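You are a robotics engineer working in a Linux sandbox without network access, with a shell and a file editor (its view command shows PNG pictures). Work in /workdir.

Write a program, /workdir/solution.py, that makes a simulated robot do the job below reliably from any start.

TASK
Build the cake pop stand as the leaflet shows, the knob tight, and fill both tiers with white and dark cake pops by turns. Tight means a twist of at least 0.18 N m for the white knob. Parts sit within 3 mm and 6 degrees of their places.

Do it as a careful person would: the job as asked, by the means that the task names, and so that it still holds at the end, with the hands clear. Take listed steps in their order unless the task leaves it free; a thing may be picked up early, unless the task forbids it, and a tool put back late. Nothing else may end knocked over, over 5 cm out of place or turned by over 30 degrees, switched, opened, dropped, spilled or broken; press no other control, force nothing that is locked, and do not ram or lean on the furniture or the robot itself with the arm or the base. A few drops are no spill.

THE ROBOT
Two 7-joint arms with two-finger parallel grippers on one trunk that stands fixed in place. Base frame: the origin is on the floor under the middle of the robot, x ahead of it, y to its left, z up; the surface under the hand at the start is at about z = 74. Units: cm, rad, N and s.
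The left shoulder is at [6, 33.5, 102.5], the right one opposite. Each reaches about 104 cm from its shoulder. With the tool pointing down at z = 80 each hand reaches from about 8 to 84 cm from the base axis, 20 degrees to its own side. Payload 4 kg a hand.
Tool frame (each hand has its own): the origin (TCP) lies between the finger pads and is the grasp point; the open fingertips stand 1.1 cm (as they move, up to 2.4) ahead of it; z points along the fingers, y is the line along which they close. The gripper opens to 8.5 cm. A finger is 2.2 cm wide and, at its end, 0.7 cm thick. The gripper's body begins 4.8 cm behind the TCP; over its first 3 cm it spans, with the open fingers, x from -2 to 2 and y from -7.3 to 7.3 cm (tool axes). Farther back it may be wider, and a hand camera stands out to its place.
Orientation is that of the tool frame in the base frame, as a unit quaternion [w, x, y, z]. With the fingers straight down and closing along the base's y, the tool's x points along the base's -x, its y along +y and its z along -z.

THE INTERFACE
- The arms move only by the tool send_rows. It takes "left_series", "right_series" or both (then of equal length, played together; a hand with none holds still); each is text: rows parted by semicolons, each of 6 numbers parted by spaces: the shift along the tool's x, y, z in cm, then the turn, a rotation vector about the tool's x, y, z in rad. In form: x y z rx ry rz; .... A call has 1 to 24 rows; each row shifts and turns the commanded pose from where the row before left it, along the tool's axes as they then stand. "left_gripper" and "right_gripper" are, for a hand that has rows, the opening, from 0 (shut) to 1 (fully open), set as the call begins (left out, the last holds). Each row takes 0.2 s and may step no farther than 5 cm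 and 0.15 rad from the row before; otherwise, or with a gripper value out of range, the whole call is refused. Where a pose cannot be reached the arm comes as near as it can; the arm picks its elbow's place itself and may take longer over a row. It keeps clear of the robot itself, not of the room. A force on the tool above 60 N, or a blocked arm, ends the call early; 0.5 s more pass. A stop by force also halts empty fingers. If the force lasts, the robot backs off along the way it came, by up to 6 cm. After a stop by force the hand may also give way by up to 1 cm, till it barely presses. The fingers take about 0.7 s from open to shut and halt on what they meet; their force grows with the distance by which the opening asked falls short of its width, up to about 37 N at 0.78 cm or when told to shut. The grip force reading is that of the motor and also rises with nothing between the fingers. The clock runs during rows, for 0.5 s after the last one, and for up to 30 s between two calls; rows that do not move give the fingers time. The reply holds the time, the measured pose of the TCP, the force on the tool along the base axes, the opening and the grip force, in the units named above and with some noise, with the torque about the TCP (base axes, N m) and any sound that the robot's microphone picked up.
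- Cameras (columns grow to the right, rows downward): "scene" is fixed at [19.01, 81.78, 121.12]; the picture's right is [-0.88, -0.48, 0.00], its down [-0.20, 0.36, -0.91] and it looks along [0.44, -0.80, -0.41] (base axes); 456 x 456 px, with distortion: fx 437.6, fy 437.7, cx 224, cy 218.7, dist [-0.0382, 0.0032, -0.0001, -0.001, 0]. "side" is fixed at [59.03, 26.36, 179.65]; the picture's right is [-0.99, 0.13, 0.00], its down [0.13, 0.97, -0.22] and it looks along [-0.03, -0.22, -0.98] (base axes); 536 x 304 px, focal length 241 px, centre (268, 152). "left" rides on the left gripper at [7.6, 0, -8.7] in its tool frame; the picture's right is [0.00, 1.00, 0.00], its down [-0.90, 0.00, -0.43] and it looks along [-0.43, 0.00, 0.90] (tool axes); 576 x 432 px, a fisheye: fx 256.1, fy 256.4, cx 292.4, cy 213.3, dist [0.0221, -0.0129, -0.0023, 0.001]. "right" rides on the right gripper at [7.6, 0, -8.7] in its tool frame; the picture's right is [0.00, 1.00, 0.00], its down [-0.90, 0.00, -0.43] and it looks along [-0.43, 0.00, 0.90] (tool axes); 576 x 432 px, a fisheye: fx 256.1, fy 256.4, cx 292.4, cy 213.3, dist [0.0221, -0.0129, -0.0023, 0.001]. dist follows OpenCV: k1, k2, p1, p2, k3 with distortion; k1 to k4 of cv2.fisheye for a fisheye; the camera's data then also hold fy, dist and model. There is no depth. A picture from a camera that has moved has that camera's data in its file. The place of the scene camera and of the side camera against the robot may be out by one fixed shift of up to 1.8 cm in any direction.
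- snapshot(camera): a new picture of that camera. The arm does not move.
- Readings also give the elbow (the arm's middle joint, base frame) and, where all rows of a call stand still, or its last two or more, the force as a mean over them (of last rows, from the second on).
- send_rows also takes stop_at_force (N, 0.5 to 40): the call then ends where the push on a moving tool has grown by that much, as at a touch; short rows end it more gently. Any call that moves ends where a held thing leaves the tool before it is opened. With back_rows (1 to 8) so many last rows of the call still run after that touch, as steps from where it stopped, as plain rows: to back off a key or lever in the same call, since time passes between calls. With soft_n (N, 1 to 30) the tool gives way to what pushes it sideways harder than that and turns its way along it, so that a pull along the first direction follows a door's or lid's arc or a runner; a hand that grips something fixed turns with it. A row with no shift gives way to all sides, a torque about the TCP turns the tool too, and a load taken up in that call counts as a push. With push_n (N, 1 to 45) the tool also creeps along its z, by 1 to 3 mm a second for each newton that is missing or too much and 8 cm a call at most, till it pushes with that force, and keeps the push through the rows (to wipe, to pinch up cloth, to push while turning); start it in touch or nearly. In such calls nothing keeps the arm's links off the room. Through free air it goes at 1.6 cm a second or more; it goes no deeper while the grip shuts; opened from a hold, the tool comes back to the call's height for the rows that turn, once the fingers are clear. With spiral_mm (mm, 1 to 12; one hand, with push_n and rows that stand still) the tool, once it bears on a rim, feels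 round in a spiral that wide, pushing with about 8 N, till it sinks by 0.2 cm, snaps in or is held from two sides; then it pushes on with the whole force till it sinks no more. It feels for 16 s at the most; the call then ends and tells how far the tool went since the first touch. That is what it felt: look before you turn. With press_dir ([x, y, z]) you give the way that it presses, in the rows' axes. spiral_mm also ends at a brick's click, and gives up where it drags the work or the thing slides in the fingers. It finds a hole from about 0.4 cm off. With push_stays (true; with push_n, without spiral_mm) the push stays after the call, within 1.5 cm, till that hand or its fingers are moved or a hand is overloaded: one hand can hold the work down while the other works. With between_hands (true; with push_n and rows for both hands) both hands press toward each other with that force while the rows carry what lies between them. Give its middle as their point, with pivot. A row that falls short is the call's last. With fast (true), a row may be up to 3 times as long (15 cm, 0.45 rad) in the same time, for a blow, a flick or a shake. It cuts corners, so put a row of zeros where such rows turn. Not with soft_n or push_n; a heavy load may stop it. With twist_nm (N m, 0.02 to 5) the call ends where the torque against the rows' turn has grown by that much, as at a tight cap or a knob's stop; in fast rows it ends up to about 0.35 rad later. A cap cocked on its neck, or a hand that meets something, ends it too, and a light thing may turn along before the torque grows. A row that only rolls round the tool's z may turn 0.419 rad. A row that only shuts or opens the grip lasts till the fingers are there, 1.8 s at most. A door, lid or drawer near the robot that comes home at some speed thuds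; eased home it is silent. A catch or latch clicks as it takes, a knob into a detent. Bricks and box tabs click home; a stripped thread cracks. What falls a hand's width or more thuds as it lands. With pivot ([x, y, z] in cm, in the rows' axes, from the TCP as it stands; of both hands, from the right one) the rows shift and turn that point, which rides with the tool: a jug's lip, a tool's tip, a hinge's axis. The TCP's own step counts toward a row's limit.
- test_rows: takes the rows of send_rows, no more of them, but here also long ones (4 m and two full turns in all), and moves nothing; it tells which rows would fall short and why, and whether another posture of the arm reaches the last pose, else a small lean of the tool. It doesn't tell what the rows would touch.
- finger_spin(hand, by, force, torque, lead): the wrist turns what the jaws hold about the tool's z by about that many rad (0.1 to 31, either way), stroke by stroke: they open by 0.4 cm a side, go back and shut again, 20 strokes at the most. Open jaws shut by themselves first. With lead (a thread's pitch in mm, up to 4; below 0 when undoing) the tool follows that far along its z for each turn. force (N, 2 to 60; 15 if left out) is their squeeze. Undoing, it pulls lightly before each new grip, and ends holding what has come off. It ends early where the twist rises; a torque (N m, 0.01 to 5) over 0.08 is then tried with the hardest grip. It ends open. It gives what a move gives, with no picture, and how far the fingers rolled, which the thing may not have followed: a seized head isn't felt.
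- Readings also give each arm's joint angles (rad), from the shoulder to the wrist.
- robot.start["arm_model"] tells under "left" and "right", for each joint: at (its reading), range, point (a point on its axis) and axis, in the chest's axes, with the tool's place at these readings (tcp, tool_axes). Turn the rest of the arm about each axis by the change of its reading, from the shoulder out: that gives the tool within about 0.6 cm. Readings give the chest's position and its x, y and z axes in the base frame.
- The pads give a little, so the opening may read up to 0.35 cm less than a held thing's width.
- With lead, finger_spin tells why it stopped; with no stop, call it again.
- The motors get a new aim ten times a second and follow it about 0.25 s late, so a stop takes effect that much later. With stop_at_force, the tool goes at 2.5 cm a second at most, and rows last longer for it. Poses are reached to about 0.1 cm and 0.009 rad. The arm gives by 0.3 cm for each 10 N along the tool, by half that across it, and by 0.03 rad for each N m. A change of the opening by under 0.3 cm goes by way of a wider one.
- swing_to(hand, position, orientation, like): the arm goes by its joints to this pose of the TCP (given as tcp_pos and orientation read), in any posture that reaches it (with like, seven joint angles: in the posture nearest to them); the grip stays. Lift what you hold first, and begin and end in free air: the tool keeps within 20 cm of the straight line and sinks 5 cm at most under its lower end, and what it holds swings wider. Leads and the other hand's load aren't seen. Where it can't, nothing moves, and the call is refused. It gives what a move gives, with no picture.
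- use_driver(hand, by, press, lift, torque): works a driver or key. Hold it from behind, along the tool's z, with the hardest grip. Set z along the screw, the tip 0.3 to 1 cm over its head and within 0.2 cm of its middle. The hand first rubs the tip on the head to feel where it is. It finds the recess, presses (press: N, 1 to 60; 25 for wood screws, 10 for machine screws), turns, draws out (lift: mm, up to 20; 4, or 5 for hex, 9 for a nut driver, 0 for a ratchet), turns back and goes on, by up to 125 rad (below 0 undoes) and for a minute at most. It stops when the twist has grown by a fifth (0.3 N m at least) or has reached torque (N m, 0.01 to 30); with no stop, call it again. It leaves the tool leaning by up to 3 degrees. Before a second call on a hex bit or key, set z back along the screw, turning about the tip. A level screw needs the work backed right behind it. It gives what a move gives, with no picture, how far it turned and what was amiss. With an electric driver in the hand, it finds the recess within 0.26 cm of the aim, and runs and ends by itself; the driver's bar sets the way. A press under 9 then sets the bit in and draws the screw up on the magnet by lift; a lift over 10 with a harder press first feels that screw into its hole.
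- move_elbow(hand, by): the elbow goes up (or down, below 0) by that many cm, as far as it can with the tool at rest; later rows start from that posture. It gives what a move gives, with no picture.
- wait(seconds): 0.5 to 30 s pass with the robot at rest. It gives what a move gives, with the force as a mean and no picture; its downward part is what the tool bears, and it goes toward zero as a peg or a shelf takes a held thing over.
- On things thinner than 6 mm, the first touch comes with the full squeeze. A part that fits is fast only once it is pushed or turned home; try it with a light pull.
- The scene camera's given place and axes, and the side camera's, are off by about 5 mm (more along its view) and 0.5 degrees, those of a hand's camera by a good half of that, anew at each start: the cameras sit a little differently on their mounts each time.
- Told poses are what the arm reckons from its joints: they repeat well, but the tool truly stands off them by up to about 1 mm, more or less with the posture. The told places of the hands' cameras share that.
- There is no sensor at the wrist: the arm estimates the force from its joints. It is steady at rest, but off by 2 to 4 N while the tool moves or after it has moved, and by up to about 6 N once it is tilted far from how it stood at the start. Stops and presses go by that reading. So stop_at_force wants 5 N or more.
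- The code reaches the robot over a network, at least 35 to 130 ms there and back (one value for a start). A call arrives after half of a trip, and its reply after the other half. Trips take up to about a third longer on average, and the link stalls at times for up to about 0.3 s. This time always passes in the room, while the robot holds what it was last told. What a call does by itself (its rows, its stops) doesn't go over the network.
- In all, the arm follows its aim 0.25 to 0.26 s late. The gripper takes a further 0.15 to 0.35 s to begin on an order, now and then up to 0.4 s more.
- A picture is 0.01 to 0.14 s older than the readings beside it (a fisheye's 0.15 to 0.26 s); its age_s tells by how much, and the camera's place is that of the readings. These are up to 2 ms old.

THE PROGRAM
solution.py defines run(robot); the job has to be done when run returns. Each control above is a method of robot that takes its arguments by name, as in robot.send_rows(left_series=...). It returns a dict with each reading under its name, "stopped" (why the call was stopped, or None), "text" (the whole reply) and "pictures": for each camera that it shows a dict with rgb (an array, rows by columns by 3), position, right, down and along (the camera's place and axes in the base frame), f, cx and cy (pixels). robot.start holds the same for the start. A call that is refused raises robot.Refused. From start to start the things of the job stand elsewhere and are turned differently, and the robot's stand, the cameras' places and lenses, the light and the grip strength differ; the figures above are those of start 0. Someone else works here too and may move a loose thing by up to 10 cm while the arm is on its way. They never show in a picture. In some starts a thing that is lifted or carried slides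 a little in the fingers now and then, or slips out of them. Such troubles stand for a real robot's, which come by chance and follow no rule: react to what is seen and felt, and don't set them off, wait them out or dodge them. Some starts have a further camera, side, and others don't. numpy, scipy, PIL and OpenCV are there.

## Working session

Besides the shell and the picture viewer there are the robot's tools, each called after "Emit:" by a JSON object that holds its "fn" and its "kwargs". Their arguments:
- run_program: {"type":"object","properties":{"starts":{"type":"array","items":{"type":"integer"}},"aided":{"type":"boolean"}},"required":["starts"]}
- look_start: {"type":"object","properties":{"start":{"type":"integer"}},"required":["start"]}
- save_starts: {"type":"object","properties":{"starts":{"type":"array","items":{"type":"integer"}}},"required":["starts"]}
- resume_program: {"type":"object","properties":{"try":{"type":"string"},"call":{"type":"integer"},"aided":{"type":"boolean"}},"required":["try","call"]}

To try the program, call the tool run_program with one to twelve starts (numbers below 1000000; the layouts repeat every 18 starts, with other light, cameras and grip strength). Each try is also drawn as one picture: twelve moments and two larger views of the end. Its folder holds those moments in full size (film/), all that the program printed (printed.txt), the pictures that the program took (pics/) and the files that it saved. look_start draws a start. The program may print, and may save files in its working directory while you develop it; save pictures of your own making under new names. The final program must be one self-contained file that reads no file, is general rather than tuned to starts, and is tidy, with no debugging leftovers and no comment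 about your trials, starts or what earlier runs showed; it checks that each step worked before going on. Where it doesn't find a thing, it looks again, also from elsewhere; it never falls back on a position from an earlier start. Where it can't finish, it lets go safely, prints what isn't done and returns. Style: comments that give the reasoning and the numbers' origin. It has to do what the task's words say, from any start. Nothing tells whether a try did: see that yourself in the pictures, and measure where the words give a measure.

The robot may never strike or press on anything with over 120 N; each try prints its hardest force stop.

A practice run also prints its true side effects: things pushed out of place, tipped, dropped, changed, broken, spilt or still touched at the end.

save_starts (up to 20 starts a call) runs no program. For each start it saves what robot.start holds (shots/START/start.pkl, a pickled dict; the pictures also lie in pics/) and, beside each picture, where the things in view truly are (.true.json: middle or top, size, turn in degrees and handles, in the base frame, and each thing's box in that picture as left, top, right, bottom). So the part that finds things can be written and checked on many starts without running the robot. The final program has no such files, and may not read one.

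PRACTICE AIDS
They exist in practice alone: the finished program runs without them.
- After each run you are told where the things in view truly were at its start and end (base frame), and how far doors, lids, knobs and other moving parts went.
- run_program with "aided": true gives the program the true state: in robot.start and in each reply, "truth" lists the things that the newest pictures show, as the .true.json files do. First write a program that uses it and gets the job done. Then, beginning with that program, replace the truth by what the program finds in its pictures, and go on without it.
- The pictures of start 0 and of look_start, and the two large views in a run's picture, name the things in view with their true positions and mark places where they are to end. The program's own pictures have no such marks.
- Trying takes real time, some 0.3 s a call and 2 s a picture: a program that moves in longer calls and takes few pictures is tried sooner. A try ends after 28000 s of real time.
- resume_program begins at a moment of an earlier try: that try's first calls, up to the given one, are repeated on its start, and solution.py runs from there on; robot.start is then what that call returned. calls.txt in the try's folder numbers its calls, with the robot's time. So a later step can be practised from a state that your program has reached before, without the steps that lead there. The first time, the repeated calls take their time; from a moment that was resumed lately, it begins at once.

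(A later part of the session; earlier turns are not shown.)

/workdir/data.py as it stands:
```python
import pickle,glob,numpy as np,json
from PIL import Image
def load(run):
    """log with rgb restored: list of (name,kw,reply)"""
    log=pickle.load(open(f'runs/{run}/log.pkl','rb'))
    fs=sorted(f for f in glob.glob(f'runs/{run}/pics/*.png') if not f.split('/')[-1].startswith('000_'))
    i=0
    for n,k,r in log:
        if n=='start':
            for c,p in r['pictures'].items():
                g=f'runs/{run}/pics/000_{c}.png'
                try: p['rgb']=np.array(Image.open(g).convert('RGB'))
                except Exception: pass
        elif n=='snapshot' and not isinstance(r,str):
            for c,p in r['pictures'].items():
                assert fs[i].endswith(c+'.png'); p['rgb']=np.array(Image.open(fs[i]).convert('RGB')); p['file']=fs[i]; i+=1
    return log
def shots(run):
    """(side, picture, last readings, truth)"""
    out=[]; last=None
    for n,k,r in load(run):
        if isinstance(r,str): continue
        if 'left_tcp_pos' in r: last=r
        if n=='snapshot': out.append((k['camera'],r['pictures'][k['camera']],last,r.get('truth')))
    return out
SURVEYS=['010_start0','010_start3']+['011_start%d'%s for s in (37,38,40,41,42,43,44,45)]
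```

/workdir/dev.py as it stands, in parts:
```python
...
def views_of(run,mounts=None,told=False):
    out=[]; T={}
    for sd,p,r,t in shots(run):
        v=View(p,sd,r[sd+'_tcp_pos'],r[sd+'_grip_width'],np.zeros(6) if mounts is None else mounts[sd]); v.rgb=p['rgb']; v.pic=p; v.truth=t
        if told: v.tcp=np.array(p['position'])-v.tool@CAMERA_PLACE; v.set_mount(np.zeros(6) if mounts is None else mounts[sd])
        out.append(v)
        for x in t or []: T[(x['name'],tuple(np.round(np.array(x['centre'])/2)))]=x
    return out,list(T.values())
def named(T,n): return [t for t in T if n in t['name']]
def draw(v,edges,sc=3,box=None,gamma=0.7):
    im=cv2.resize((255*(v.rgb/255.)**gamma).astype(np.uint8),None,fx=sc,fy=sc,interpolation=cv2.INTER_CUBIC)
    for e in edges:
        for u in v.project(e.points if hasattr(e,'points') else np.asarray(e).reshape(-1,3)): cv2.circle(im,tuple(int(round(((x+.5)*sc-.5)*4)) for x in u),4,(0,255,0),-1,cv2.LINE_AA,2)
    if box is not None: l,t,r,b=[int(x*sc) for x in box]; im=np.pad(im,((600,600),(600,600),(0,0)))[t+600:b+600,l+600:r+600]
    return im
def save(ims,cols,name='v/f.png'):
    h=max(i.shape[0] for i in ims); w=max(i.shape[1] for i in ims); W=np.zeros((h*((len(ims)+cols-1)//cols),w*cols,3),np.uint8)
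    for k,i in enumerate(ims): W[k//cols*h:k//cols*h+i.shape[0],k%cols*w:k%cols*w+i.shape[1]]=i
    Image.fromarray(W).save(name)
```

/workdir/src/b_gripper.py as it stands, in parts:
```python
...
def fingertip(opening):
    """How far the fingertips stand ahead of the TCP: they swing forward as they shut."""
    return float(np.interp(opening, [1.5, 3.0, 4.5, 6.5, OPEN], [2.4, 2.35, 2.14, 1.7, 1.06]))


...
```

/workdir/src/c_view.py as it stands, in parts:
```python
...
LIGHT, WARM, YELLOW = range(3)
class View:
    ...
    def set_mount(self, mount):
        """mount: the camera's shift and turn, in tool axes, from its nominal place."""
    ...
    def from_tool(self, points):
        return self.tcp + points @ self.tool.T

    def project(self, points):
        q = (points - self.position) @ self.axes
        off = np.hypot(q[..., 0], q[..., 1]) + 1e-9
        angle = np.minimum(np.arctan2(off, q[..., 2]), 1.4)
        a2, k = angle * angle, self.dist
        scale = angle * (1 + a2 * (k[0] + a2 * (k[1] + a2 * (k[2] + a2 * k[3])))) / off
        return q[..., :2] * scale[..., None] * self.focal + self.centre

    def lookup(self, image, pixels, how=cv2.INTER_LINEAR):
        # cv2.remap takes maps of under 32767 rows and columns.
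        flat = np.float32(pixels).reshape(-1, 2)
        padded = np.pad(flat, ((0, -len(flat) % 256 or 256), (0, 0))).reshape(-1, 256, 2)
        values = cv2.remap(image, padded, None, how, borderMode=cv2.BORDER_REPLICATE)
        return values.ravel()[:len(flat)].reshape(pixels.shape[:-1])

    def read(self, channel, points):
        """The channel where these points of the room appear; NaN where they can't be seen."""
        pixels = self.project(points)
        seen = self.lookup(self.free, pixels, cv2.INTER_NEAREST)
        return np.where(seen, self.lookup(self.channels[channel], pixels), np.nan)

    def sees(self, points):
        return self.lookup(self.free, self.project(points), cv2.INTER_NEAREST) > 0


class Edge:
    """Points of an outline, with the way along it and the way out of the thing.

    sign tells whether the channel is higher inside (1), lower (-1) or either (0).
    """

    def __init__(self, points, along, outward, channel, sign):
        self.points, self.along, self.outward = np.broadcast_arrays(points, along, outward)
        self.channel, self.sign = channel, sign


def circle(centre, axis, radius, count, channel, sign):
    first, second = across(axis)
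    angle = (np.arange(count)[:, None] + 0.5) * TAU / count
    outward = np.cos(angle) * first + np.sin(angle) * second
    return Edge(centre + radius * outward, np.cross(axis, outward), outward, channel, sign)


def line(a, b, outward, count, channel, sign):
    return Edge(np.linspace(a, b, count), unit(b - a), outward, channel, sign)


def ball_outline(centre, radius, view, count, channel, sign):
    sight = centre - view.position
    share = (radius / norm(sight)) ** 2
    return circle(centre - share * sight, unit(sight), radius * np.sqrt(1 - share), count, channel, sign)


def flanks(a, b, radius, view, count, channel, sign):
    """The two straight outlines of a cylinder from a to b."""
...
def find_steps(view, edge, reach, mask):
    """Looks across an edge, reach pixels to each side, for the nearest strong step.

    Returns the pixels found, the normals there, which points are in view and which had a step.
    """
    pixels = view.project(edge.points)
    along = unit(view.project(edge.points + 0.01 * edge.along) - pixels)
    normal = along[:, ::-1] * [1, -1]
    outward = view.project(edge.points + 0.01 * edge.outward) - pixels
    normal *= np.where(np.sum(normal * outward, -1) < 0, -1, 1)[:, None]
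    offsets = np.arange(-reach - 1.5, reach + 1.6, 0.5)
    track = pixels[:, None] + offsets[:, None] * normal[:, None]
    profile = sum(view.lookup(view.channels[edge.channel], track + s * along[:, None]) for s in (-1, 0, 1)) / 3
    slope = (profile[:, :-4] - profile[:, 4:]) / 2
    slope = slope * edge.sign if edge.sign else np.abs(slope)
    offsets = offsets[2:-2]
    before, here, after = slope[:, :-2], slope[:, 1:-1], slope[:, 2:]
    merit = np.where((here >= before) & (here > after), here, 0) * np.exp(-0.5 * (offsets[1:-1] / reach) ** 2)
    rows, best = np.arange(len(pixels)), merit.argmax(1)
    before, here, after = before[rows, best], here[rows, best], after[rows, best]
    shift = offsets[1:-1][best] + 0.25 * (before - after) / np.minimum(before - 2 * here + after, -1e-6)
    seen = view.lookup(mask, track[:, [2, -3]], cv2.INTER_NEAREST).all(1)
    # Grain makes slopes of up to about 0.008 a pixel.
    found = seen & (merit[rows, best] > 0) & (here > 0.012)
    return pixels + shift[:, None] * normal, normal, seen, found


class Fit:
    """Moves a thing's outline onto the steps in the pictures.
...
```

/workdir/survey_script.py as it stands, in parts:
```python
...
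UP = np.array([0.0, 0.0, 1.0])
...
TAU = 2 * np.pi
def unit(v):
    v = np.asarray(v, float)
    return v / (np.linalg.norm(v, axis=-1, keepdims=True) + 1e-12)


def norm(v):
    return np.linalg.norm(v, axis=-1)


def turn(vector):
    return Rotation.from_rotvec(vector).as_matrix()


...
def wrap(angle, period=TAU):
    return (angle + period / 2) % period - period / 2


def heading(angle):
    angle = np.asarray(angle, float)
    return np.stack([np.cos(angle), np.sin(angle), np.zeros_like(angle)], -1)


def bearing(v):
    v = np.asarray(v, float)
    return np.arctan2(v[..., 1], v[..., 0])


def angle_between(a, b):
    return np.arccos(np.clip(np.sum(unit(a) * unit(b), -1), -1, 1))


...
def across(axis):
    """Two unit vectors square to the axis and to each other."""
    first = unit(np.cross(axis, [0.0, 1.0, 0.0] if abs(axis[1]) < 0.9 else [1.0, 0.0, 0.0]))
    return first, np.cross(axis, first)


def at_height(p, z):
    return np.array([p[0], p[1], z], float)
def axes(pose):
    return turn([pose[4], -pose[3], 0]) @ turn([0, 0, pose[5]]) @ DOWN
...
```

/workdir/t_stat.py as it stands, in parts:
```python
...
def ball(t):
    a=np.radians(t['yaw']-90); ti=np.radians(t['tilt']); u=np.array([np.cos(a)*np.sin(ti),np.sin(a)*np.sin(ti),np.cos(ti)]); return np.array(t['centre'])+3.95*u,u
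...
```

```bash
cd /workdir; python - <<'E'
import re
s=open('src/c_view.py').read()
s=s.replace('''    sign tells whether the channel is higher inside (1), lower (-1) or either (0).
    """

    def __init__(self, points, along, outward, channel, sign):
        self.points, self.along, self.outward = np.broadcast_arrays(points, along, outward)
        self.channel, self.sign = channel, sign
''','''    sign tells whether the channel is higher inside (1), lower (-1) or either (0).
    """

    def __init__(self, points, along, outward, channel, sign):
        self.points, self.along, self.outward = np.broadcast_arrays(points, along, outward)
        self.channel, self.sign = channel, sign
        self.shown = np.ones(len(self.points), bool)

    def facing(self, view):
        """Where the wall under this edge faces the camera."""
        return np.sum(self.outward * (view.position - self.points), -1) > 0

    def only(self, shown):
        self.shown = self.shown & shown
        return self
''')
s=s.replace("seen = view.lookup(mask, track[:, [2, -3]], cv2.INTER_NEAREST).all(1)","seen = edge.shown & view.lookup(mask, track[:, [2, -3]], cv2.INTER_NEAREST).all(1)")
s+='''

def pad_outline(view, opening):
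    """The pads' outline against the table.

    Their edges are rounded, so it lies 0.13 to 0.19 cm inside the corners of a sharp box.
    """
    inner, tip, side = 0.985 * opening / 2, fingertip(opening) - 0.185, 0.966
    outer = inner + 0.83
    lines = [([-side, inner, tip - 3.3], [-side, inner, tip - 0.5], [0, -1, 0], 14),
             ([-0.6, inner, tip], [0.6, inner, tip], [0, -1, 0], 8),
             ([side, inner + 0.2, tip], [side, outer - 0.15, tip], [0, 0, 1], 6),
             ([side, outer, tip - 0.15], [side, outer, tip - 0.6], [0, 1, 0], 4)]
    return [line(view.from_tool(mirror * a), view.from_tool(mirror * b), view.tool @ (mirror * out), count, LIGHT, -1)
            for mirror in np.array([[1, 1, 1], [1, -1, 1]]) for a, b, out, count in lines]


def fit_mount(views):
    """Where a hand's camera truly sits, from the pads in pictures taken with the nominal mount."""
    def outline(mount, view):
        # To a camera that is off, the pads seem off the other way.
        back = view.tool @ turn(-mount[3:]) @ view.tool.T
        nominal = view.from_tool(CAMERA_PLACE)
        edges = pad_outline(view, round(2 * view.opening) / 2)
        for edge in edges:
            edge.points = nominal + (edge.points - nominal - view.tool @ mount[:3]) @ back.T
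        return edges

    # A shift of 1 cm moves the pads by 20 px, too far for one fit: it begins from several sides.
    starts = [np.array([x, y, 0, 0, 0, 0]) for x in (-0.6, 0, 0.6) for y in (-0.4, 0.4)]
    fits = [Fit(views, outline, start, [0.5] * 3 + [0.005] * 3, (12, 8, 4, 2.5, 2), True) for start in starts]
    return max(fits, key=lambda fit: fit.support)
'''
open('src/c_view.py','w').write(s)
E
cat > src/d_things.py <<'E'


# ------------------------------------------------------------------ the things of the job
# All sizes are in cm, measured from pictures and by touch.

TABLE = 74.0
TRAY_HALF = np.array([11.5, 10.0])
TRAY_FLOOR, TRAY_RIM = TABLE + 0.4, TABLE + 1.1
BLOCK_HALF = np.array([9.0, 12.2])
BLOCK_TOP = TABLE + 3.6
BLOCK_HOLES = np.array([[x, y] for x, ys in ((-7, (-7, 0, 7)), (0, (-10.5, -3.5, 3.5, 10.5)), (7, (-7, 0, 7)))
                        for y in ys])
FOOT_RADIUS, FOOT_TOP, FOOT_HOLE_RING = 9.5, TABLE + 2.8, 7.7
ROD_RADIUS, ROD_TOP = 0.4, TABLE + 13.5
TIER_RADIUS, TIER_HOLE_RING, HUB_HEIGHT = 5.2, 3.9, 2.0
HOLE_DEPTH, BLOCK_HOLE_DEPTH = 2.0, 3.05
BALL_RADIUS, STICK_RADIUS, STICK_LENGTH = 1.55, 0.2, 9.45      # length from the ball's centre
COLOURS = ('white', 'dark')

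# The parts in the leaflet's order, each with its radius where it is gripped and its height.
PARTS = {'column': (1.5, 4.0), 'tier': (1.4, 4.4), 'collar': (1.1, 1.2), 'knob': (1.45, 3.0)}
# The height of each part's underside in the finished stand.
SEATS = dict(zip(PARTS, FOOT_TOP + np.cumsum([0] + [height for _, height in PARTS.values()])))
TIER_TOP = SEATS['collar'] - HUB_HEIGHT


class Thing:
    """A part or a cake pop.

    origin is the middle of a part's top, or of a pop's ball.  axis runs from there through
    the thing, and points down once it is in place.  spoke points at one of the tier's holes.
    """

    def __init__(self, kind, origin, axis=-UP, spoke=None):
        self.kind, self.is_pop = kind, kind in COLOURS
        self.radius, self.length = (BALL_RADIUS, STICK_LENGTH) if self.is_pop else PARTS[kind]
        self.origin, self.axis = np.array(origin, float), unit(axis)
        self.spoke = across(self.axis)[0] if spoke is None else unit(spoke - self.axis * (spoke @ self.axis))

    def at(self, distance):
        return self.origin + np.multiply.outer(distance, self.axis)

    @property
    def end(self):
        return self.at(self.length)

    @property
    def upright(self):
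        return self.axis[2] < -0.985

    def moved(self, rotation, shift):
        return Thing(self.kind, rotation @ self.origin + shift, rotation @ self.axis, rotation @ self.spoke)

    def nudged(self, values):
        """Shifted by values[:3] and turned about its origin by values[3:]."""
        rotation = turn(values[3:])
        return Thing(self.kind, self.origin + values[:3], rotation @ self.axis, rotation @ self.spoke)

    def holes(self):
        """The tier's four holes."""
        side = np.cross(self.axis, self.spoke)
        return self.at(HUB_HEIGHT) + TIER_HOLE_RING * np.array([self.spoke, side, -self.spoke, -side])

    def outline(self, view):
        if self.is_pop:
            return self.ball_edges(view) + self.stick_edges(view)
        if self.kind == 'tier':
            return self.tier_edges(view)
        # Of the two ends, the camera sees the face of the one that is turned to it.
        top_shows = (view.position - self.origin) @ self.axis < 0
        end_shows = (view.position - self.end) @ self.axis > 0
        channel = YELLOW if self.kind == 'collar' else LIGHT
        # The knob's top is chamfered and has no bore.
        top = circle(self.origin, self.axis, self.radius - 0.25 * (self.kind == 'knob'), 24, channel, 1)
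        end = circle(self.end, self.axis, self.radius, 24, channel, 1)
        bores = [circle(self.origin, self.axis, 0.48, 12, LIGHT, -1).only(top_shows and self.kind != 'knob'),
                 circle(self.end, self.axis, 0.48, 12, LIGHT, -1).only(end_shows)]
        sides = flanks(self.at(0.3), self.at(self.length - 0.3), self.radius, view, 2 * int(self.length + 1), channel,
                       1 if self.kind == 'collar' else 0)
        steep = abs(unit(self.origin - view.position) @ self.axis) > 0.95
        if self.kind == 'collar':
            top.only(top.facing(view) != top_shows)
            end.only(end.facing(view) != end_shows)
        else:
            # White things fade into their own shade where they touch the table.
            top.only(top_shows | (top.facing(view) & (top.outward[:, 2] > 0.3)))
            end.only(end_shows | (end.facing(view) & (end.outward[:, 2] > 0.3)))
        return [top, end, *bores, *(side.only(not steep) for side in sides)]

    def tier_edges(self, view):
        face = self.at(HUB_HEIGHT)
        edges = wood_rim(lambda *cue: circle(face, self.axis, TIER_RADIUS, 48, *cue), view)
        edges += [hole_edge(hole, -self.axis) for hole in self.holes()]
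        return edges + [circle(self.origin, self.axis, 0.48, 12, LIGHT, -1)]

    def ball_edges(self, view):
        cue = (WARM, 0) if self.kind == 'white' else (LIGHT, -1)
        return [ball_outline(self.origin, BALL_RADIUS, view, 48, *cue)]

    def stick_edges(self, view):
        edges = flanks(self.at(2.2), self.at(STICK_LENGTH - 0.4), STICK_RADIUS, view, 14, LIGHT, 1)
        for edge in edges:
            edge.only(~hidden_by_ball(edge.points, self.origin, view))
        return edges


def hidden_by_ball(points, centre, view):
    sight = centre - view.position
    behind = norm(points - view.position) > norm(sight) - BALL_RADIUS
    return behind & (angle_between(points - view.position, sight) < 1.15 * BALL_RADIUS / norm(sight))


def wood_rim(make, view):
    """The top edge of a wooden thing: against the table, or against its own darker wall."""
    far, near = make(WARM, 1), make(LIGHT, 1)
    return [far.only(~far.facing(view)), near.only(near.facing(view))]


def hole_edge(hole, up=UP):
    # A hole is countersunk; its dark part shows 0.33 cm in radius, just under the surface.
    return circle(hole - 0.07 * up, up, 0.33, 12, LIGHT, -1)


class Slab:
    """Something flat on the table: its middle (x, y) and its turn about the vertical."""

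    def __init__(self, x, y, yaw):
        self.values = np.array([x, y, yaw], float)
        self.middle, self.yaw = np.array([x, y, 0.0]), yaw
        self.axes = turn(UP * yaw)

    def point(self, xy, z):
        return self.middle + np.asarray(xy, float) @ self.axes[:, :2].T + z * UP

    def local(self, points):
        return ((points - self.middle) @ self.axes)[..., :2]

    def sides(self, half, z, channel, sign):
        edges = []
        for out in np.array([[1, 0], [0, 1], [-1, 0], [0, -1]]):
            along = out[::-1] * (half - 1.5)
            edges.append(line(self.point(out * half - along, z), self.point(out * half + along, z),
                              self.axes[:, :2] @ out, 16, channel, sign))
        return edges


class Foot(Slab):
    def holes(self):
        return self.point(FOOT_HOLE_RING * heading(np.pi / 2 + np.arange(6) * TAU / 6)[:, :2], FOOT_TOP)

    def outline(self, view):
        rim = wood_rim(lambda *cue: circle(self.point([0, 0], FOOT_TOP), UP, FOOT_RADIUS, 48, *cue), view)
        return rim + [hole_edge(hole) for hole in self.holes()]


class Block(Slab):
    def holes(self):
        return self.point(BLOCK_HOLES, BLOCK_TOP)

    def outline(self, view):
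        rim = [edge for i in range(4) for edge in wood_rim(lambda *cue: self.sides(BLOCK_HALF, BLOCK_TOP, *cue)[i], view)]
        return rim + [hole_edge(hole) for hole in self.holes()]


class Tray(Slab):
    def outline(self, view):
        return [edge.only(~edge.facing(view)) for edge in self.sides(TRAY_HALF, TRAY_RIM, LIGHT, -1)]


def fit_slab(slab, views, spread=(0.5, 0.5, 0.04), reaches=(6, 4, 2.5, 2)):
    fit = Fit(views, lambda values, view: type(slab)(*values).outline(view), slab.values, spread, reaches)
    return type(slab)(*fit.values), fit


def fit_thing(thing, views, spread, reaches=(6, 4, 2.5, 2)):
    fit = Fit(views, lambda values, view: thing.nudged(values).outline(view), np.zeros(6), spread, reaches)
    return thing.nudged(fit.values), fit
E
cat > src/e_find.py <<'E'


# ------------------------------------------------------------------ finding things

CELL = 0.25
GRID = np.stack(np.meshgrid(np.arange(28, 100, CELL), np.arange(-52, 66, CELL), [0.0], indexing='ij'), -1)[:, :, 0]


def ramp(value, zero, one):
    return np.clip((value - zero) / (one - zero), 0, 1)


def trust(view, points):
    """Near and steep views count most."""
    sight = view.position - points
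    distance = norm(sight)
    return ramp(sight[..., 2] / distance, 0.4, 0.9) * np.minimum(25 / distance, 1.2) ** 2


def fuse(views, points, score):
    """The mean over the views of score(view, points), which is NaN where a view can't tell."""
    total, weights = 0.0, 0.15      # a lone poor view is not believed
    for view in views:
        value = score(view, points)
        weight = trust(view, points) * np.isfinite(value)
        total, weights = total + weight * np.nan_to_num(value), weights + weight
    return total / weights


def woodiness(view, points):
    return ramp(view.read(WARM, points), 0.2, 0.45)


def best_patch(plan, depth_inside, band, yaws=(0.0,)):
    """Where a shape best fits the plan: high within `band` of its border, low just outside.

    depth_inside(x, y) tells how far inside the shape a point lies.  Returns score, x, y, yaw.
    """
    x, y = np.mgrid[-18:18 + CELL:CELL, -18:18 + CELL:CELL]
    found = []
    for yaw in yaws:
        depth = depth_inside(x * np.cos(yaw) + y * np.sin(yaw), y * np.cos(yaw) - x * np.sin(yaw))
        inside, outside = (depth > 0.2) & (depth < band), (depth < -0.3) & (depth > -1.3)
        score = cv2.filter2D(np.float32(plan), -1, np.float32(inside / inside.sum() - outside / outside.sum()))
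        cell = np.unravel_index(score.argmax(), score.shape)
        found.append((score[cell], *GRID[cell][:2], yaw))
    return max(found)


def best_rectangle(plan, half, band):
    return best_patch(plan, lambda x, y: np.minimum(half[0] - abs(x), half[1] - abs(y)), band,
                      np.radians(np.arange(-90, 90, 3)))


def best_disc(plan, radius):
    return best_patch(plan, lambda x, y: radius - np.hypot(x, y), radius)[:3]


def hole_pattern_yaw(views, centre, ring, count):
    """The bearing of one of `count` dark holes that are spread evenly round a centre."""
    yaws = np.radians(np.arange(0, 360 / count, 1.0))
    spokes = heading(yaws[:, None] + np.arange(count) * TAU / count)

    def darkness(view, points):
        round_it = (view.read(LIGHT, points - 0.7 * spokes) + view.read(LIGHT, points + 0.7 * spokes)) / 2
        return 1 - view.read(LIGHT, points) / round_it

    return yaws[fuse(views, centre + ring * spokes, darkness).sum(1).argmax()]


def near_views(views, point, count=5):
    """The views that show a point best."""
    merits = [trust(view, point) * view.sees(point + 1.5 * heading(np.arange(6) * TAU / 6)).mean() for view in views]
    return [views[i] for i in np.argsort(merits)[::-1][:count] if merits[i] > 0.03]


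def find_wood(views):
    """The foot, the drying block and the loose tier; None for what isn't seen."""
    plan = fuse(views, GRID + FOOT_TOP * UP, woodiness)
    foot = block = tier = None
    score, x, y = best_disc(plan, FOOT_RADIUS)
    if score > 0.5:
        centre = np.array([x, y, FOOT_TOP])
        near = near_views(views, centre)
        yaw = wrap(hole_pattern_yaw(near, centre, FOOT_HOLE_RING, 6) - np.pi / 2, TAU / 6)
        foot, _ = fit_slab(Foot(x, y, yaw), near)
        plan[norm(GRID - foot.middle) < FOOT_RADIUS + 0.3] = 0
    score, *place = best_rectangle(plan, BLOCK_HALF, 9)
    if score > 0.4:
        block, _ = fit_slab(Block(*place), near_views(views, np.array([*place[:2], BLOCK_TOP])))
        plan[np.all(abs(block.local(GRID)) < BLOCK_HALF + 0.3, -1)] = 0
    score, x, y = best_disc(plan, TIER_RADIUS)
    if score > 0.5:
        tier = Thing('tier', [x, y, TABLE + 0.2 + PARTS['tier'][1]])
        near = near_views(views, tier.origin)
        tier.spoke = heading(hole_pattern_yaw(near, tier.at(HUB_HEIGHT), TIER_HOLE_RING, 4))
        tier, _ = fit_thing(tier, near, [0.5, 0.5, 0.3, 1e-4, 1e-4, 0.05])
    return foot, block, tier


def find_tray(views):
    def grey(view, points):
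        # Things that stand on the tray hide it, and count neither way.
        wood = woodiness(view, points)
        return ramp(view.read(LIGHT, points), 0.85, 0.6) * (1 - wood) + 0.3 * wood

    score, *place = best_rectangle(fuse(views, GRID + TRAY_FLOOR * UP, grey), TRAY_HALF, 3)
    if score > 0.3:
        return fit_slab(Tray(*place), near_views(views, np.array([*place[:2], TRAY_FLOOR])))[0]
E
cat > t_find.py <<'E'
from dev import *
import os
def cal_views(run):
    V,T=views_of(run); f=f'v/mount_{run}.pkl'
    if os.path.exists(f): M=pickle.load(open(f,'rb'))
    else:
        M={}
        for s in ('left','right'):
            L=[v for v in V if v.side==s]; g=fit_mount([L[0],L[-2],L[-1]]); M[s]=g.values; print(run,s,g.values[:3],np.degrees(g.values[3:]),'%.2f'%g.support)
        pickle.dump(M,open(f,'wb'))
    for v in V: v.set_mount(M[v.side])
    return V,T
def survey_views(run):
    V,T=cal_views(run); return V[:2]+V[5:],T
if __name__=='__main__':
  ims=[]
  for run in SURVEYS:
    V,T=survey_views(run); t0=time.time()
    foot,block,tier=find_wood(V); tray=find_tray(V); o=run[-2:]
    def err(n,p,yaw,per):
        t=named(T,n)[0]; return ' | %s %s %.1f'%(n,p[:2]-t['centre'][:2],np.degrees(wrap(yaw-np.radians(t['yaw']+90),per)))
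    o+=err('foot',foot.middle,foot.yaw,TAU/6)+err('block',block.middle,block.yaw,np.pi)+err('tier',tier.origin,bearing(tier.spoke)-np.pi/4,TAU/4)+' %.2f'%(tier.origin[2]-named(T,'tier')[0]['foot_top_z'][1])+(err('tray',tray.middle,tray.yaw,np.pi) if tray else 'NO TRAY')
    print(o,'%.1fs'%(time.time()-t0))
    if run[-2:] in('37',): ims+=[draw(V[4],[e.points[e.shown] for e in tray.outline(V[4])+tier.outline(V[4])],3,(200,0,520,240)),draw(V[-2],[e.points[e.shown] for e in block.outline(V[-2])],3,(160,0,480,240))]
  save(ims,2); print(named(T,'tray'),named(T,'block'))
E
python t_find.py
```

```text
010_start0 left [-0.15  0.16  0.39] [-0.16 -0.03  0.06] 0.95
010_start0 right [ 0.15  0.03 -0.26] [-0.23  0.    0.07] 0.93
t0 | foot [-0.14  0.08] 0.2 | block [-0.03  0.13] -0.1 | tier [-0.14  0.06] -0.2 -0.05 | tray [-0.14  0.06] 89.9 1.9s
010_start3 left [ 0.62  0.06 -0.51] [-0.32 -0.02  0.14] 0.96
010_start3 right [-0.44  0.33  0.58] [-0.14  0.11  0.15] 0.96
t3 | foot [-0.24 -0.17] 0.1 | block [-0.11 -0.15] 0.1 | tier [0.01 0.12] -0.2 -0.04 | tray [-0.21  2.03] 4.4 1.7s
011_start37 left [ 0.02  0.03 -0.13] [-0.17  0.04 -0.04] 0.93
011_start37 right [-0.06 -0.22  0.06] [-0.03  0.09 -0.01] 0.95
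37 | foot [-0.02  0.03] -0.3 | block [0.04 0.06] 0.2 | tier [0.01 0.06] 0.4 -0.03 | tray [-1.11  1.91] 2.9 1.7s
011_start38 left [0.15 0.05 0.11] [-0.04  0.   -0.04] 0.94
011_start38 right [ 0.09 -0.   -0.59] [ 0.01  0.   -0.09] 0.95
38 | foot [-0.08  0.01] 0.4 | block [0.11 0.12] 0.1 | tier [-0.05 -0.01] -0.1 -0.02 | tray [ 0.52 -1.55] 0.4 1.7s
011_start40 left [ 0.37 -0.15 -0.12] [-0.07  0.04 -0.02] 0.96
011_start40 right [ 0.16  0.17 -0.24] [-0.01  0.09 -0.1 ] 0.93
40 | foot [-0.1   0.05] -0.4 | block [ 0.04 -0.  ] 0.0 | tier [-0.15  0.02] -0.5 -0.06 | tray [-0.03 -0.05] -89.8 1.7s
011_start41 left [-0.56 -0.38  0.39] [-0.2   0.03  0.22] 0.98
011_start41 right [-0.18 -0.38  0.41] [ 0.04  0.08 -0.11] 0.93
41 | foot [-0.09 -0.07] -0.3 | block [-0.09  0.19] 0.1 | tier [-0.07 -0.02] -0.2 0.07 | tray [ 0.39 -1.43] 0.1 1.7s
011_start42 left [-0.29 -0.16  0.8 ] [ 0.21  0.08 -0.21] 0.95
011_start42 right [ 0.2   0.21 -0.35] [ 0.03  0.03 -0.11] 0.93
42 | foot [-0.07  0.1 ] 0.6 | block [0.01 0.06] 0.2 | tier [ 0.14 -0.02] 0.3 0.02 | tray [-0.35  2.25] 6.5 1.7s
011_start43 left [-0.25 -0.25  0.21] [-0.11 -0.04  0.08] 0.94
011_start43 right [0.06 0.1  0.04] [-0.28  0.08  0.12] 0.96
43 | foot [ 0.06 -0.02] -0.4 | block [0.11 0.14] 0.0 | tier [0.02 0.07] -0.3 -0.02 | tray [-0.71  1.55] -0.1 1.7s
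011_start44 left [ 0.1   0.08 -0.34] [-0.1   0.    0.02] 0.94
011_start44 right [-0.08 -0.01  0.2 ] [-0.05  0.1  -0.07] 0.96
44 | foot [-0.08  0.07] 0.4 | block [0.01 0.14] 0.1 | tier [-0.08  0.09] -0.6 -0.08 | tray [-1.1   2.33] 3.1 1.7s
011_start45 left [-0.04  0.23  0.1 ] [-0.15  0.08  0.05] 0.96
011_start45 right [-0.03 -0.43 -0.18] [ 0.06 -0.   -0.03] 0.97
45 | foot [ 0.06 -0.02] 0.1 | block [-0.01  0.15] 0.2 | tier [0.07 0.01] -0.0 -0.07 | tray [0.75 1.93] 3.8 1.8s
[{'name': 'stand parts tray', 'centre': [67.4, 40.0, 74.5], 'size': [23.0, 20.0, 1.1], 'yaw': -90.0, 'tilt': 0, 'foot_top_z': [74.0, 75.1]}] [{'name': 'drying block', 'centre': [67.4, -9.5, 75.8], 'size': [24.4, 18.0, 3.6], 'yaw': -90.0, 'tilt': 0, 'foot_top_z': [74.0, 77.6]}]
```

View /workdir/v/f.png

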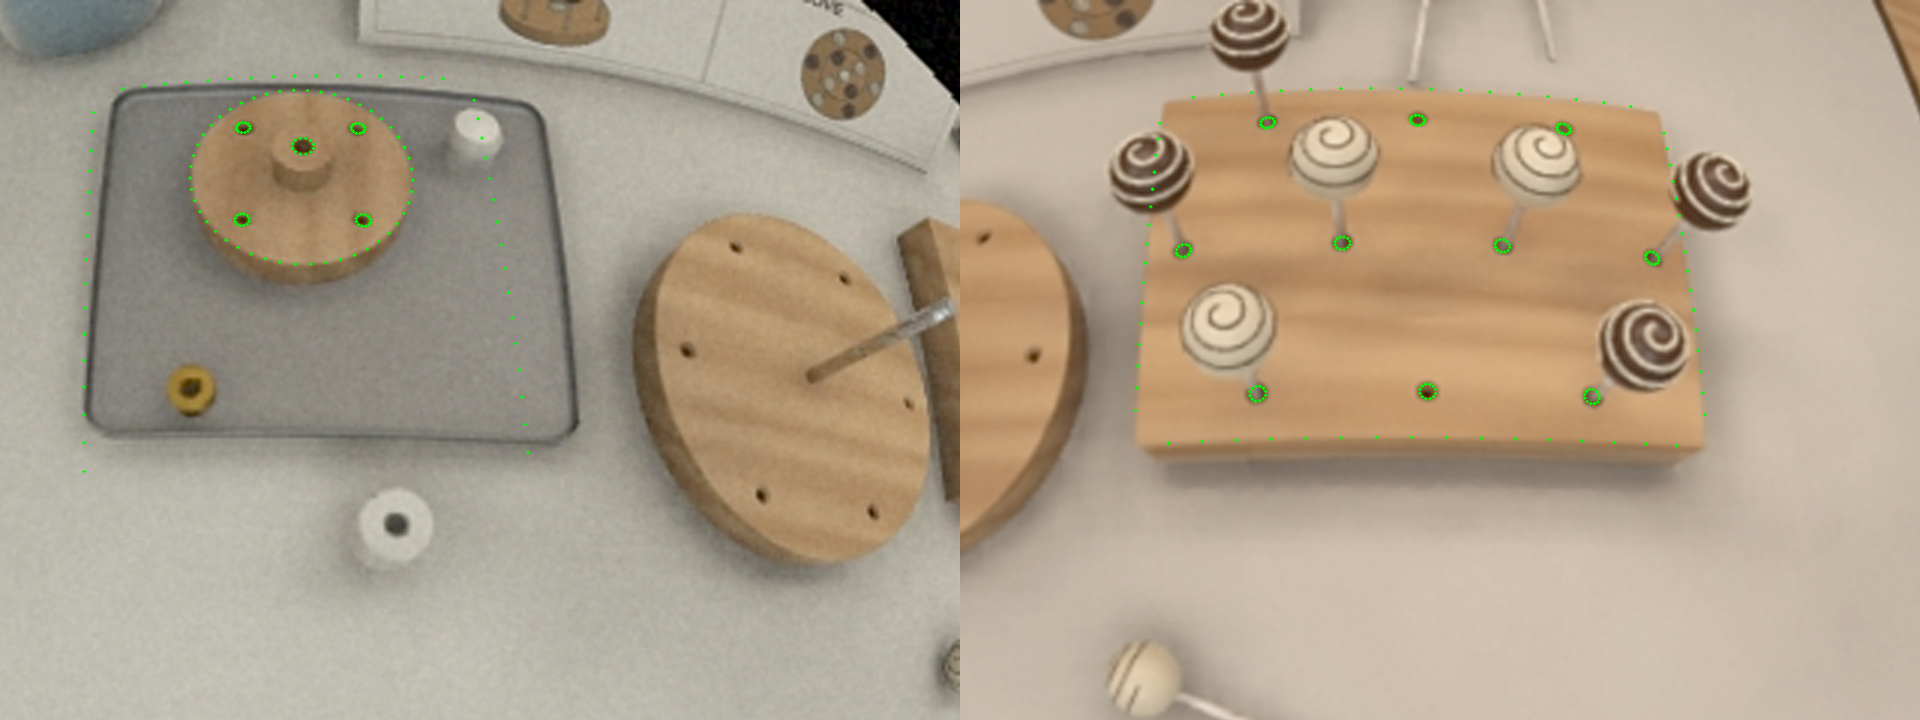

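```bash
cd /workdir; cat > t_plan.py <<'E'
from t_find import *
ims=[]
g=lambda x,a,b:np.repeat((ramp(x,a,b)*255).astype(np.uint8)[::-1,::-1,None],3,2)
for run in ('011_start37','011_start42','011_start44','010_start3'):
    V,T=survey_views(run)
    ims.append(g(fuse(V,GRID+74.7*UP,lambda v,p:v.read(LIGHT,p)-1)+1,0.3,1.2))
for run in ('011_start37','011_start42','011_start44','010_start3'):
    V,T=survey_views(run)
    ims.append(g(fuse(V,GRID+74.7*UP,lambda v,p:v.read(WARM,p)),-0.2,0.2))
save(ims,4)
E
python t_plan.py
```

```text
(no output)
```

View /workdir/v/f.png

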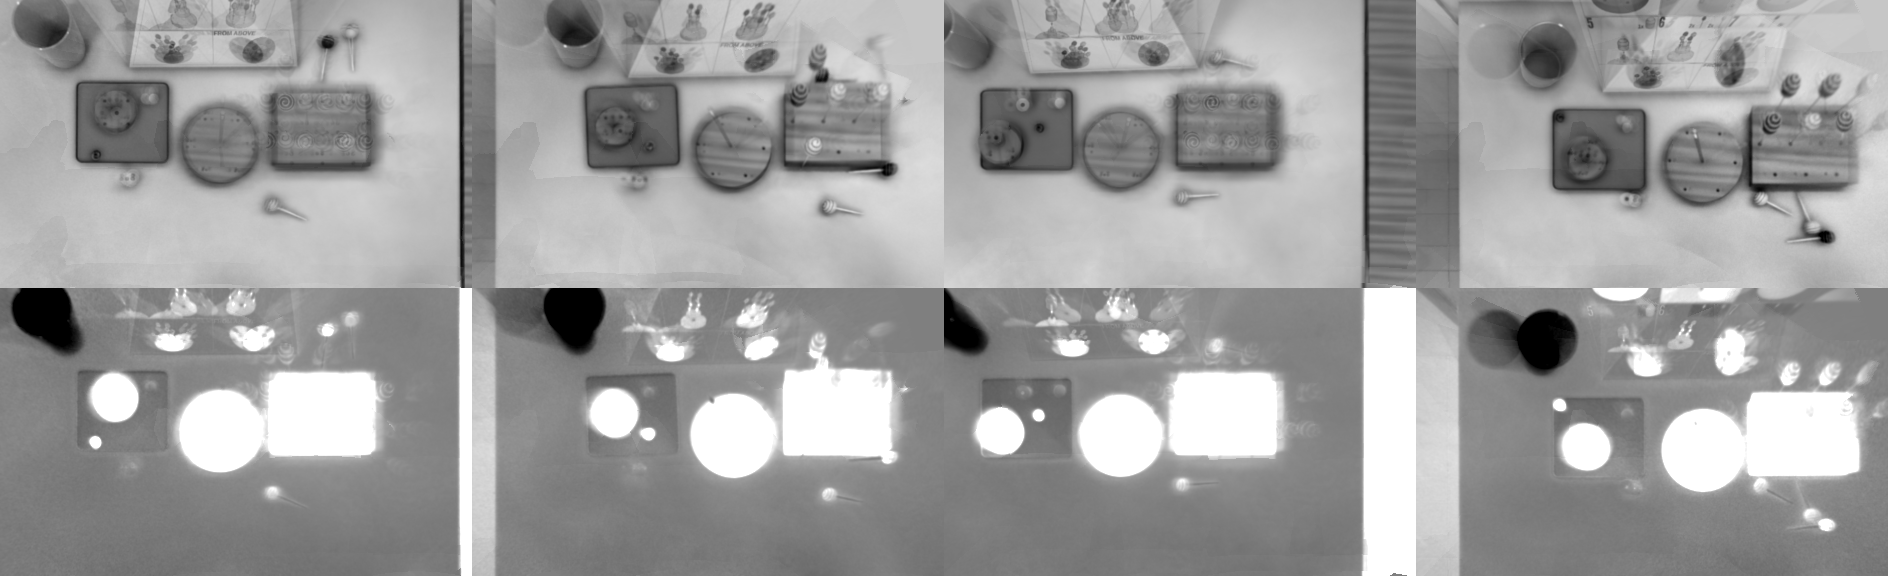

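```bash
cd /workdir; cat > t_leaf.py <<'E'
from t_find import *
from scipy.optimize import minimize
def card(q,u,v):
    x,y,yaw,tilt=q; R=turn(UP*yaw)
    return np.array([x,y,74.])+u[...,None]*R[:,1]+v[...,None]*(R[:,0]*np.sin(tilt)+UP*np.cos(tilt))
ims=[]
for run,q0 in (('011_start37',[83.5,12.6,0,.49]),('011_start44',[82,25,0.02,.49]),('010_start0',[77,10,0,.49])):
    V,T=survey_views(run)
    v,u=np.mgrid[1:20:.2,-15:15:.2]
    def cost(q,s):
        A=[ndimage.gaussian_filter(np.nan_to_num(a,nan=0),s)+0*a for a in [w.read(WARM,card(q,u,v)) for w in V]]
        A=np.array([a for a in A if np.isfinite(a).mean()>.3]); return np.nanmean(np.nanvar(A,0))/np.nanvar(A)
    q=np.array(q0)
    for s in (6,3,1):
        f=lambda z:cost([z[0],q[1],z[1]/20,z[2]/20],s)
        z=minimize(f,[q[0],q[2]*20,q[3]*20],method='Nelder-Mead',options=dict(initial_simplex=np.array([q[0],q[2]*20,q[3]*20])+np.vstack([np.zeros(3),np.eye(3)*.5]),xatol=.02,fatol=1e-3)).x; q=np.array([z[0],q[1],z[1]/20,z[2]/20])
    print(run,q[:2],np.degrees(q[2:]))
    v,u=np.mgrid[34:-2:-.08,25:-25:-.08]; P=card(q,u,v)
    best=sorted(V,key=lambda w:-w.sees(P).mean()/norm(w.position-P[200,300]))[0]
    im=cv2.remap(best.rgb,np.float32(best.project(P)),None,cv2.INTER_CUBIC)
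    for k in range(-25,26,5): cv2.line(im,(int((25-k)/.08),440),(int((25-k)/.08),450),(255,0,0))
    for k in range(0,35,5): cv2.line(im,(0,int((34-k)/.08)),(12,int((34-k)/.08)),(255,0,0))
    ims.append(im)
    # cup
    for z in (75,78,81,84,86,88):
        pl=fuse(V,GRID+z*UP,lambda w,p:ramp(w.read(WARM,p),-.15,-.3)); m=pl>.8; print('  z',z,'area r %.1f'%np.sqrt(m.sum()*CELL**2/np.pi),GRID[m].mean(0)[:2] if m.any() else '',end='')
    print()
save(ims,3)
E
python t_leaf.py 2>/dev/null
```

```text
011_start37 [82.93 12.6 ] [ 0.3  29.73]
  z 75 area r 0.9 [87.89 50.67]  z 78 area r 1.4 [86.92 50.52]  z 81 area r 2.0 [86.67 48.93]  z 84 area r 3.0 [86.5  48.44]  z 86 area r 3.5 [86.27 47.8 ]  z 88 area r 3.7 [85.52 47.63]
011_start44 [81.87 25.  ] [ 1.92 30.22]
  z 75 area r 0.0   z 78 area r 0.0   z 81 area r 0.0   z 84 area r 0.0   z 86 area r 0.0   z 88 area r 1.3 [82.75 52.64]
010_start0 [76.96 10.  ] [ 1.97 29.64]
  z 75 area r 2.7 [84.13 46.4 ]  z 78 area r 3.8 [83.84 46.58]  z 81 area r 4.5 [83.79 46.22]  z 84 area r 4.9 [83.41 45.38]  z 86 area r 4.7 [82.89 44.52]  z 88 area r 4.3 [82.08 43.9 ]
```

View /workdir/v/f.png

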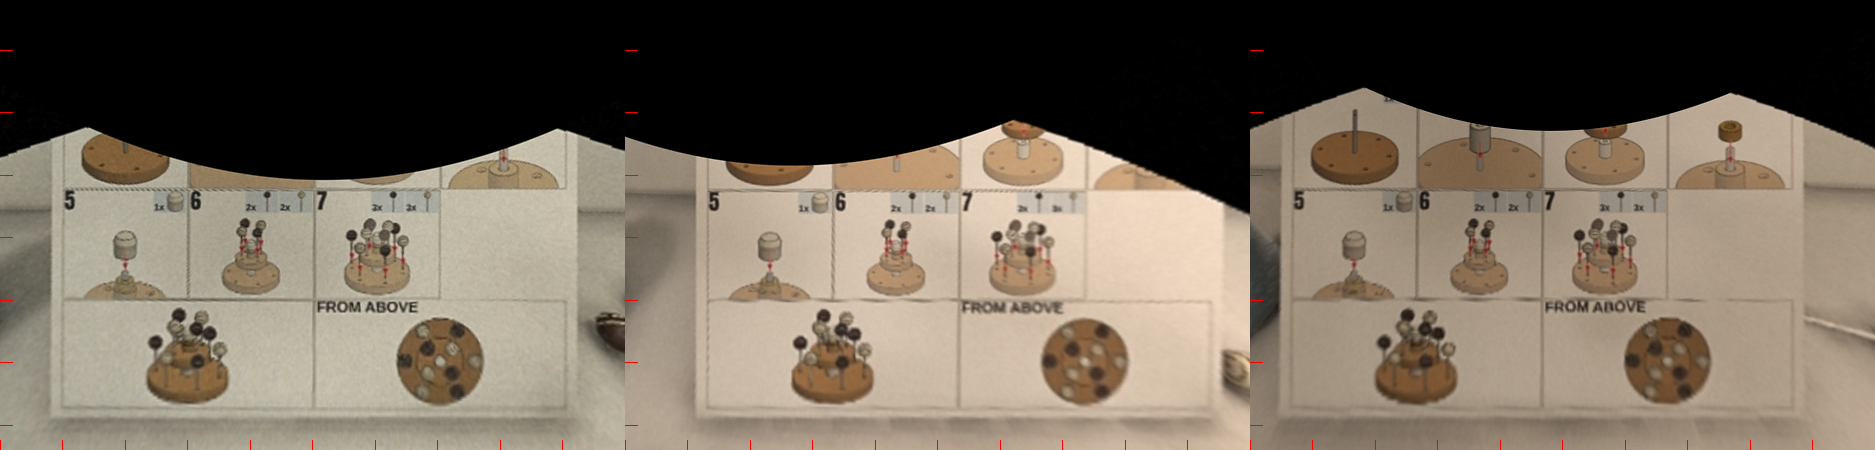

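```bash
cd /workdir; python - <<'E'
s=open('src/d_things.py').read()
s=s.replace('''def fit_slab(''','''class Leaflet(Slab):
    """An A3 card that leans back by 30 degrees; the middle is that of its lower edge."""
    HALF_WIDTH, HEIGHT, LEAN = 21.0, 30.5, np.pi / 6

    def __init__(self, x, y, yaw):
        super().__init__(x, y, yaw)
        self.card = self.axes @ turn([0, self.LEAN, 0])     # x: into the card, y: left, z: up the card

    def printed(self, left, up):
        return self.middle + TABLE * UP + self.card @ [0, left, up]

    def outline(self, view):
        # The view from above is a brown disc; the stand beside it ends in a flatter arc.
        disc = circle(self.printed(-10.1, 5.1), self.card[:, 0], 3.4, 24, WARM, 1)
        arc = circle(self.printed(10.0, 5.6), self.card[:, 0], 3.9, 36, WARM, 1)
        return [disc, arc.only(arc.outward @ self.card[:, 2] < -0.7)]


def fit_slab(''')
s=s.replace("TRAY_HALF = np.array([11.5, 10.0])","TRAY_HALF = np.array([10.0, 11.5])")
s=s.replace("COLOURS = (","CUP_RADIUS, CUP_TOP = 4.4, TABLE + 12\nCOLOURS = (")
open('src/d_things.py','w').write(s)
s=open('src/e_find.py').read()
s=s.replace("(depth > 0.2) & (depth < band), (depth < -0.3) & (depth > -1.3)","(depth > 0.1) & (depth < band), (depth < -0.2) & (depth > -0.3 - min(band, 1))")
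i=s.index('def find_wood(')
s=s[:i]+'''def find_wood(views):
    """The foot, the drying block, the loose tier and the leaflet; None for what isn't seen."""
    plan = fuse(views, GRID + (FOOT_TOP + 0.4) * UP, woodiness)
    foot = block = tier = leaflet = None
    score, x, y = best_disc(plan, FOOT_RADIUS)
    if score > 0.5:
        centre = np.array([x, y, FOOT_TOP])
        near = near_views(views, centre)
        yaw = wrap(hole_pattern_yaw(near, centre, FOOT_HOLE_RING, 6) - np.pi / 2, TAU / 6)
        foot, _ = fit_slab(Foot(x, y, yaw), near)
        plan[norm(GRID - foot.middle) < FOOT_RADIUS + 1] = 0
    score, *place = best_rectangle(plan, BLOCK_HALF, 9)
    if score > 0.4:
        block, _ = fit_slab(Block(*place), near_views(views, np.array([*place[:2], BLOCK_TOP])))
        plan[np.all(abs(block.local(GRID)) < BLOCK_HALF + 1, -1)] = 0
    score, x, y = best_disc(plan, TIER_RADIUS)
    if score > 0.55:
        tier = Thing('tier', [x, y, TABLE + 0.2 + PARTS['tier'][1]])
        near = near_views(views, tier.origin)
        tier.spoke = heading(hole_pattern_yaw(near, tier.at(HUB_HEIGHT), TIER_HOLE_RING, 4))
        tier, _ = fit_thing(tier, near, [0.5, 0.5, 0.3, 1e-4, 1e-4, 0.05])
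        plan[norm(GRID - at_height(tier.origin, 0)) < TIER_RADIUS + 1] = 0
    # The two brown pictures of the leaflet's lowest row are 20 cm apart, and at this
    # height they lie 1.9 cm behind its lower edge.
    score, x, y, yaw = best_patch(plan, lambda x, y: 2.8 - np.hypot(1.4 * x, abs(y) - 10), 3,
                                  np.radians(np.arange(-24, 25, 3)))
    if score > 0.35:
        leaflet = Leaflet(x - 1.9 * np.cos(yaw), y - 1.9 * np.sin(yaw), yaw)
        leaflet, _ = fit_slab(leaflet, near_views(views, leaflet.printed(0, 5)), (0.7, 0.7, 0.05), (9, 6, 4, 2.5))
    return foot, block, tier, leaflet


def find_tray(views):
    """The tray, by its dark rim; the wooden things have dark edges too, and are left out."""
    points = GRID + (TRAY_RIM - 0.3) * UP
    wood = ndimage.binary_dilation(fuse(views, points, woodiness) > 0.3, iterations=5)
    plan = fuse(views, points, lambda view, points: 1 - view.read(LIGHT, points))
    ridge = np.clip(ndimage.white_tophat(plan, 7), 0, 0.15) / 0.15
    score, *place = best_rectangle(ridge * ~wood, TRAY_HALF, 0.6)
    if score > 0.15:
        return fit_slab(Tray(*place), near_views(views, np.array([*place[:2], TRAY_FLOOR])), reaches=(4, 2.5, 2))[0]


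def find_cup(views):
    """The cup is the one blue thing."""
    plan = fuse(views, GRID + (CUP_TOP - 2) * UP, lambda view, points: ramp(view.read(WARM, points), -0.08, -0.16))
    score, x, y = best_disc(plan, CUP_RADIUS)
    if score > 0.15:
        return np.array([x, y, TABLE])


def peaks(score, least, count, gap=2.0):
    """The places of the highest local maxima in a plan."""
    tops = np.argwhere((score == ndimage.maximum_filter(score, int(2 * gap / CELL))) & (score > least))
    return [GRID[tuple(cell)] for cell in sorted(tops, key=lambda cell: -score[tuple(cell)])[:count]]


def bright_disc(view, points, radius):
    """How well a plan shows a white disc that is brighter than its surroundings on every side."""
    light = view.read(LIGHT, points)
    steps = []
    for way in heading(np.arange(12) * TAU / 12)[:, :2] / CELL:
        inner, outer = (np.roll(light, np.int32(np.round(-way * r)), (0, 1)) for r in (radius - 0.5, radius + 0.5))
        steps.append(np.clip(np.log(inner / outer) / 0.15, -1, 1))
    colour = cv2.blur(view.read(WARM, points).astype(np.float32), (7, 7))
    return np.mean(steps, 0) * ramp(abs(colour), 0.13, 0.07)
'''
open('src/e_find.py','w').write(s)
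E
cat > t_find2.py <<'E'
from t_find import *
ims=[]
for run in SURVEYS:
    V,T=survey_views(run); t0=time.time()
    foot,block,tier,leaf=find_wood(V); tray=find_tray(V); cup=find_cup(V); o=run[-2:]
    t=named(T,'tray')[0]
    print(o,'tray',tray.middle[:2]-t['centre'][:2],'%.1f'%np.degrees(wrap(tray.yaw-np.radians(t['yaw']+90),np.pi)),'leaf',leaf.values*[1,1,57.3],'cup',cup,end=' ')
    for n,z,r in (('column',78.2,1.5),('knob',77.2,1.25)):
        sc=fuse(V,GRID+z*UP,lambda v,p:bright_disc(v,p,r)); t=named(T,n)[0]
        print('|',n,[ '%.2f(%.1f)'%(sc[int(round((p[0]-28)/CELL)),int(round((p[1]+52)/CELL))],norm(p[:2]-t['centre'][:2])) for p in peaks(sc,.1,3)],end='')
    sc=fuse(V,GRID+75.1*UP,lambda v,p:cv2.blur(np.float32(ramp(v.read(YELLOW,p),.2,.45)),(7,7))); t=named(T,'collar')[0]
    print('| collar',[ '%.2f(%.1f)'%(sc[int(round((p[0]-28)/CELL)),int(round((p[1]+52)/CELL))],norm(p[:2]-t['centre'][:2])) for p in peaks(sc,.05,3)],'%.1fs'%(time.time()-t0))
E
python t_find2.py 2>&1 | tr -d "'"
```

```text
t0 tray [-0.14  0.06] -0.1 leaf [76.88 11.66  2.05] cup [82.25 44.   74.  ] | column []| knob []| collar [] 2.8s
t3 tray [0.07 0.15] 0.0 leaf [76.91 -1.86  0.78] cup [84.75 35.25 74.  ] | column []| knob []| collar [] 2.7s
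37 tray [0.04 0.07] -0.3 leaf [82.93 12.52  0.31] cup [85.75 48.   74.  ] | column []| knob []| collar [] 2.6s
38 tray [-0.02 -0.01] -0.1 leaf [80.33 12.19 -1.26] cup [85.75 47.75 74.  ] | column []| knob []| collar [] 2.5s
40 tray [-0.03 -0.06] 0.2 leaf [80.25 13.57 -2.07] cup [85.25 51.5  74.  ] | column []| knob [0.34(58.2), 0.29(62.6), 0.27(60.7)]| collar [] 2.6s
41 tray [-0.04  0.02] 0.1 leaf [74.43 15.32  0.26] cup [82. 44. 74.] | column []| knob []| collar [] 2.6s
42 tray [ 0.22 -0.01] 0.2 leaf [80.54  5.81  0.94] cup [86.5  39.25 74.  ] | column []| knob [0.34(54.2), 0.33(44.9), 0.33(55.1)]| collar [] 2.6s
43 tray [0.09 0.02] 0.1 leaf [81.64 27.72  3.9 ] cup [84.75 54.75 74.  ] | column []| knob []| collar [] 2.7s
44 tray [-0.04  0.07] 0.1 leaf [81.94 23.27  1.75] cup [85. 55. 74.] | column []| knob []| collar [] 2.7s
45 tray [ 0.15 -0.05] -0.0 leaf [81.22 16.39  3.99] cup [85.25 51.25 74.  ] | column []| knob []| collar [] 2.7s
```

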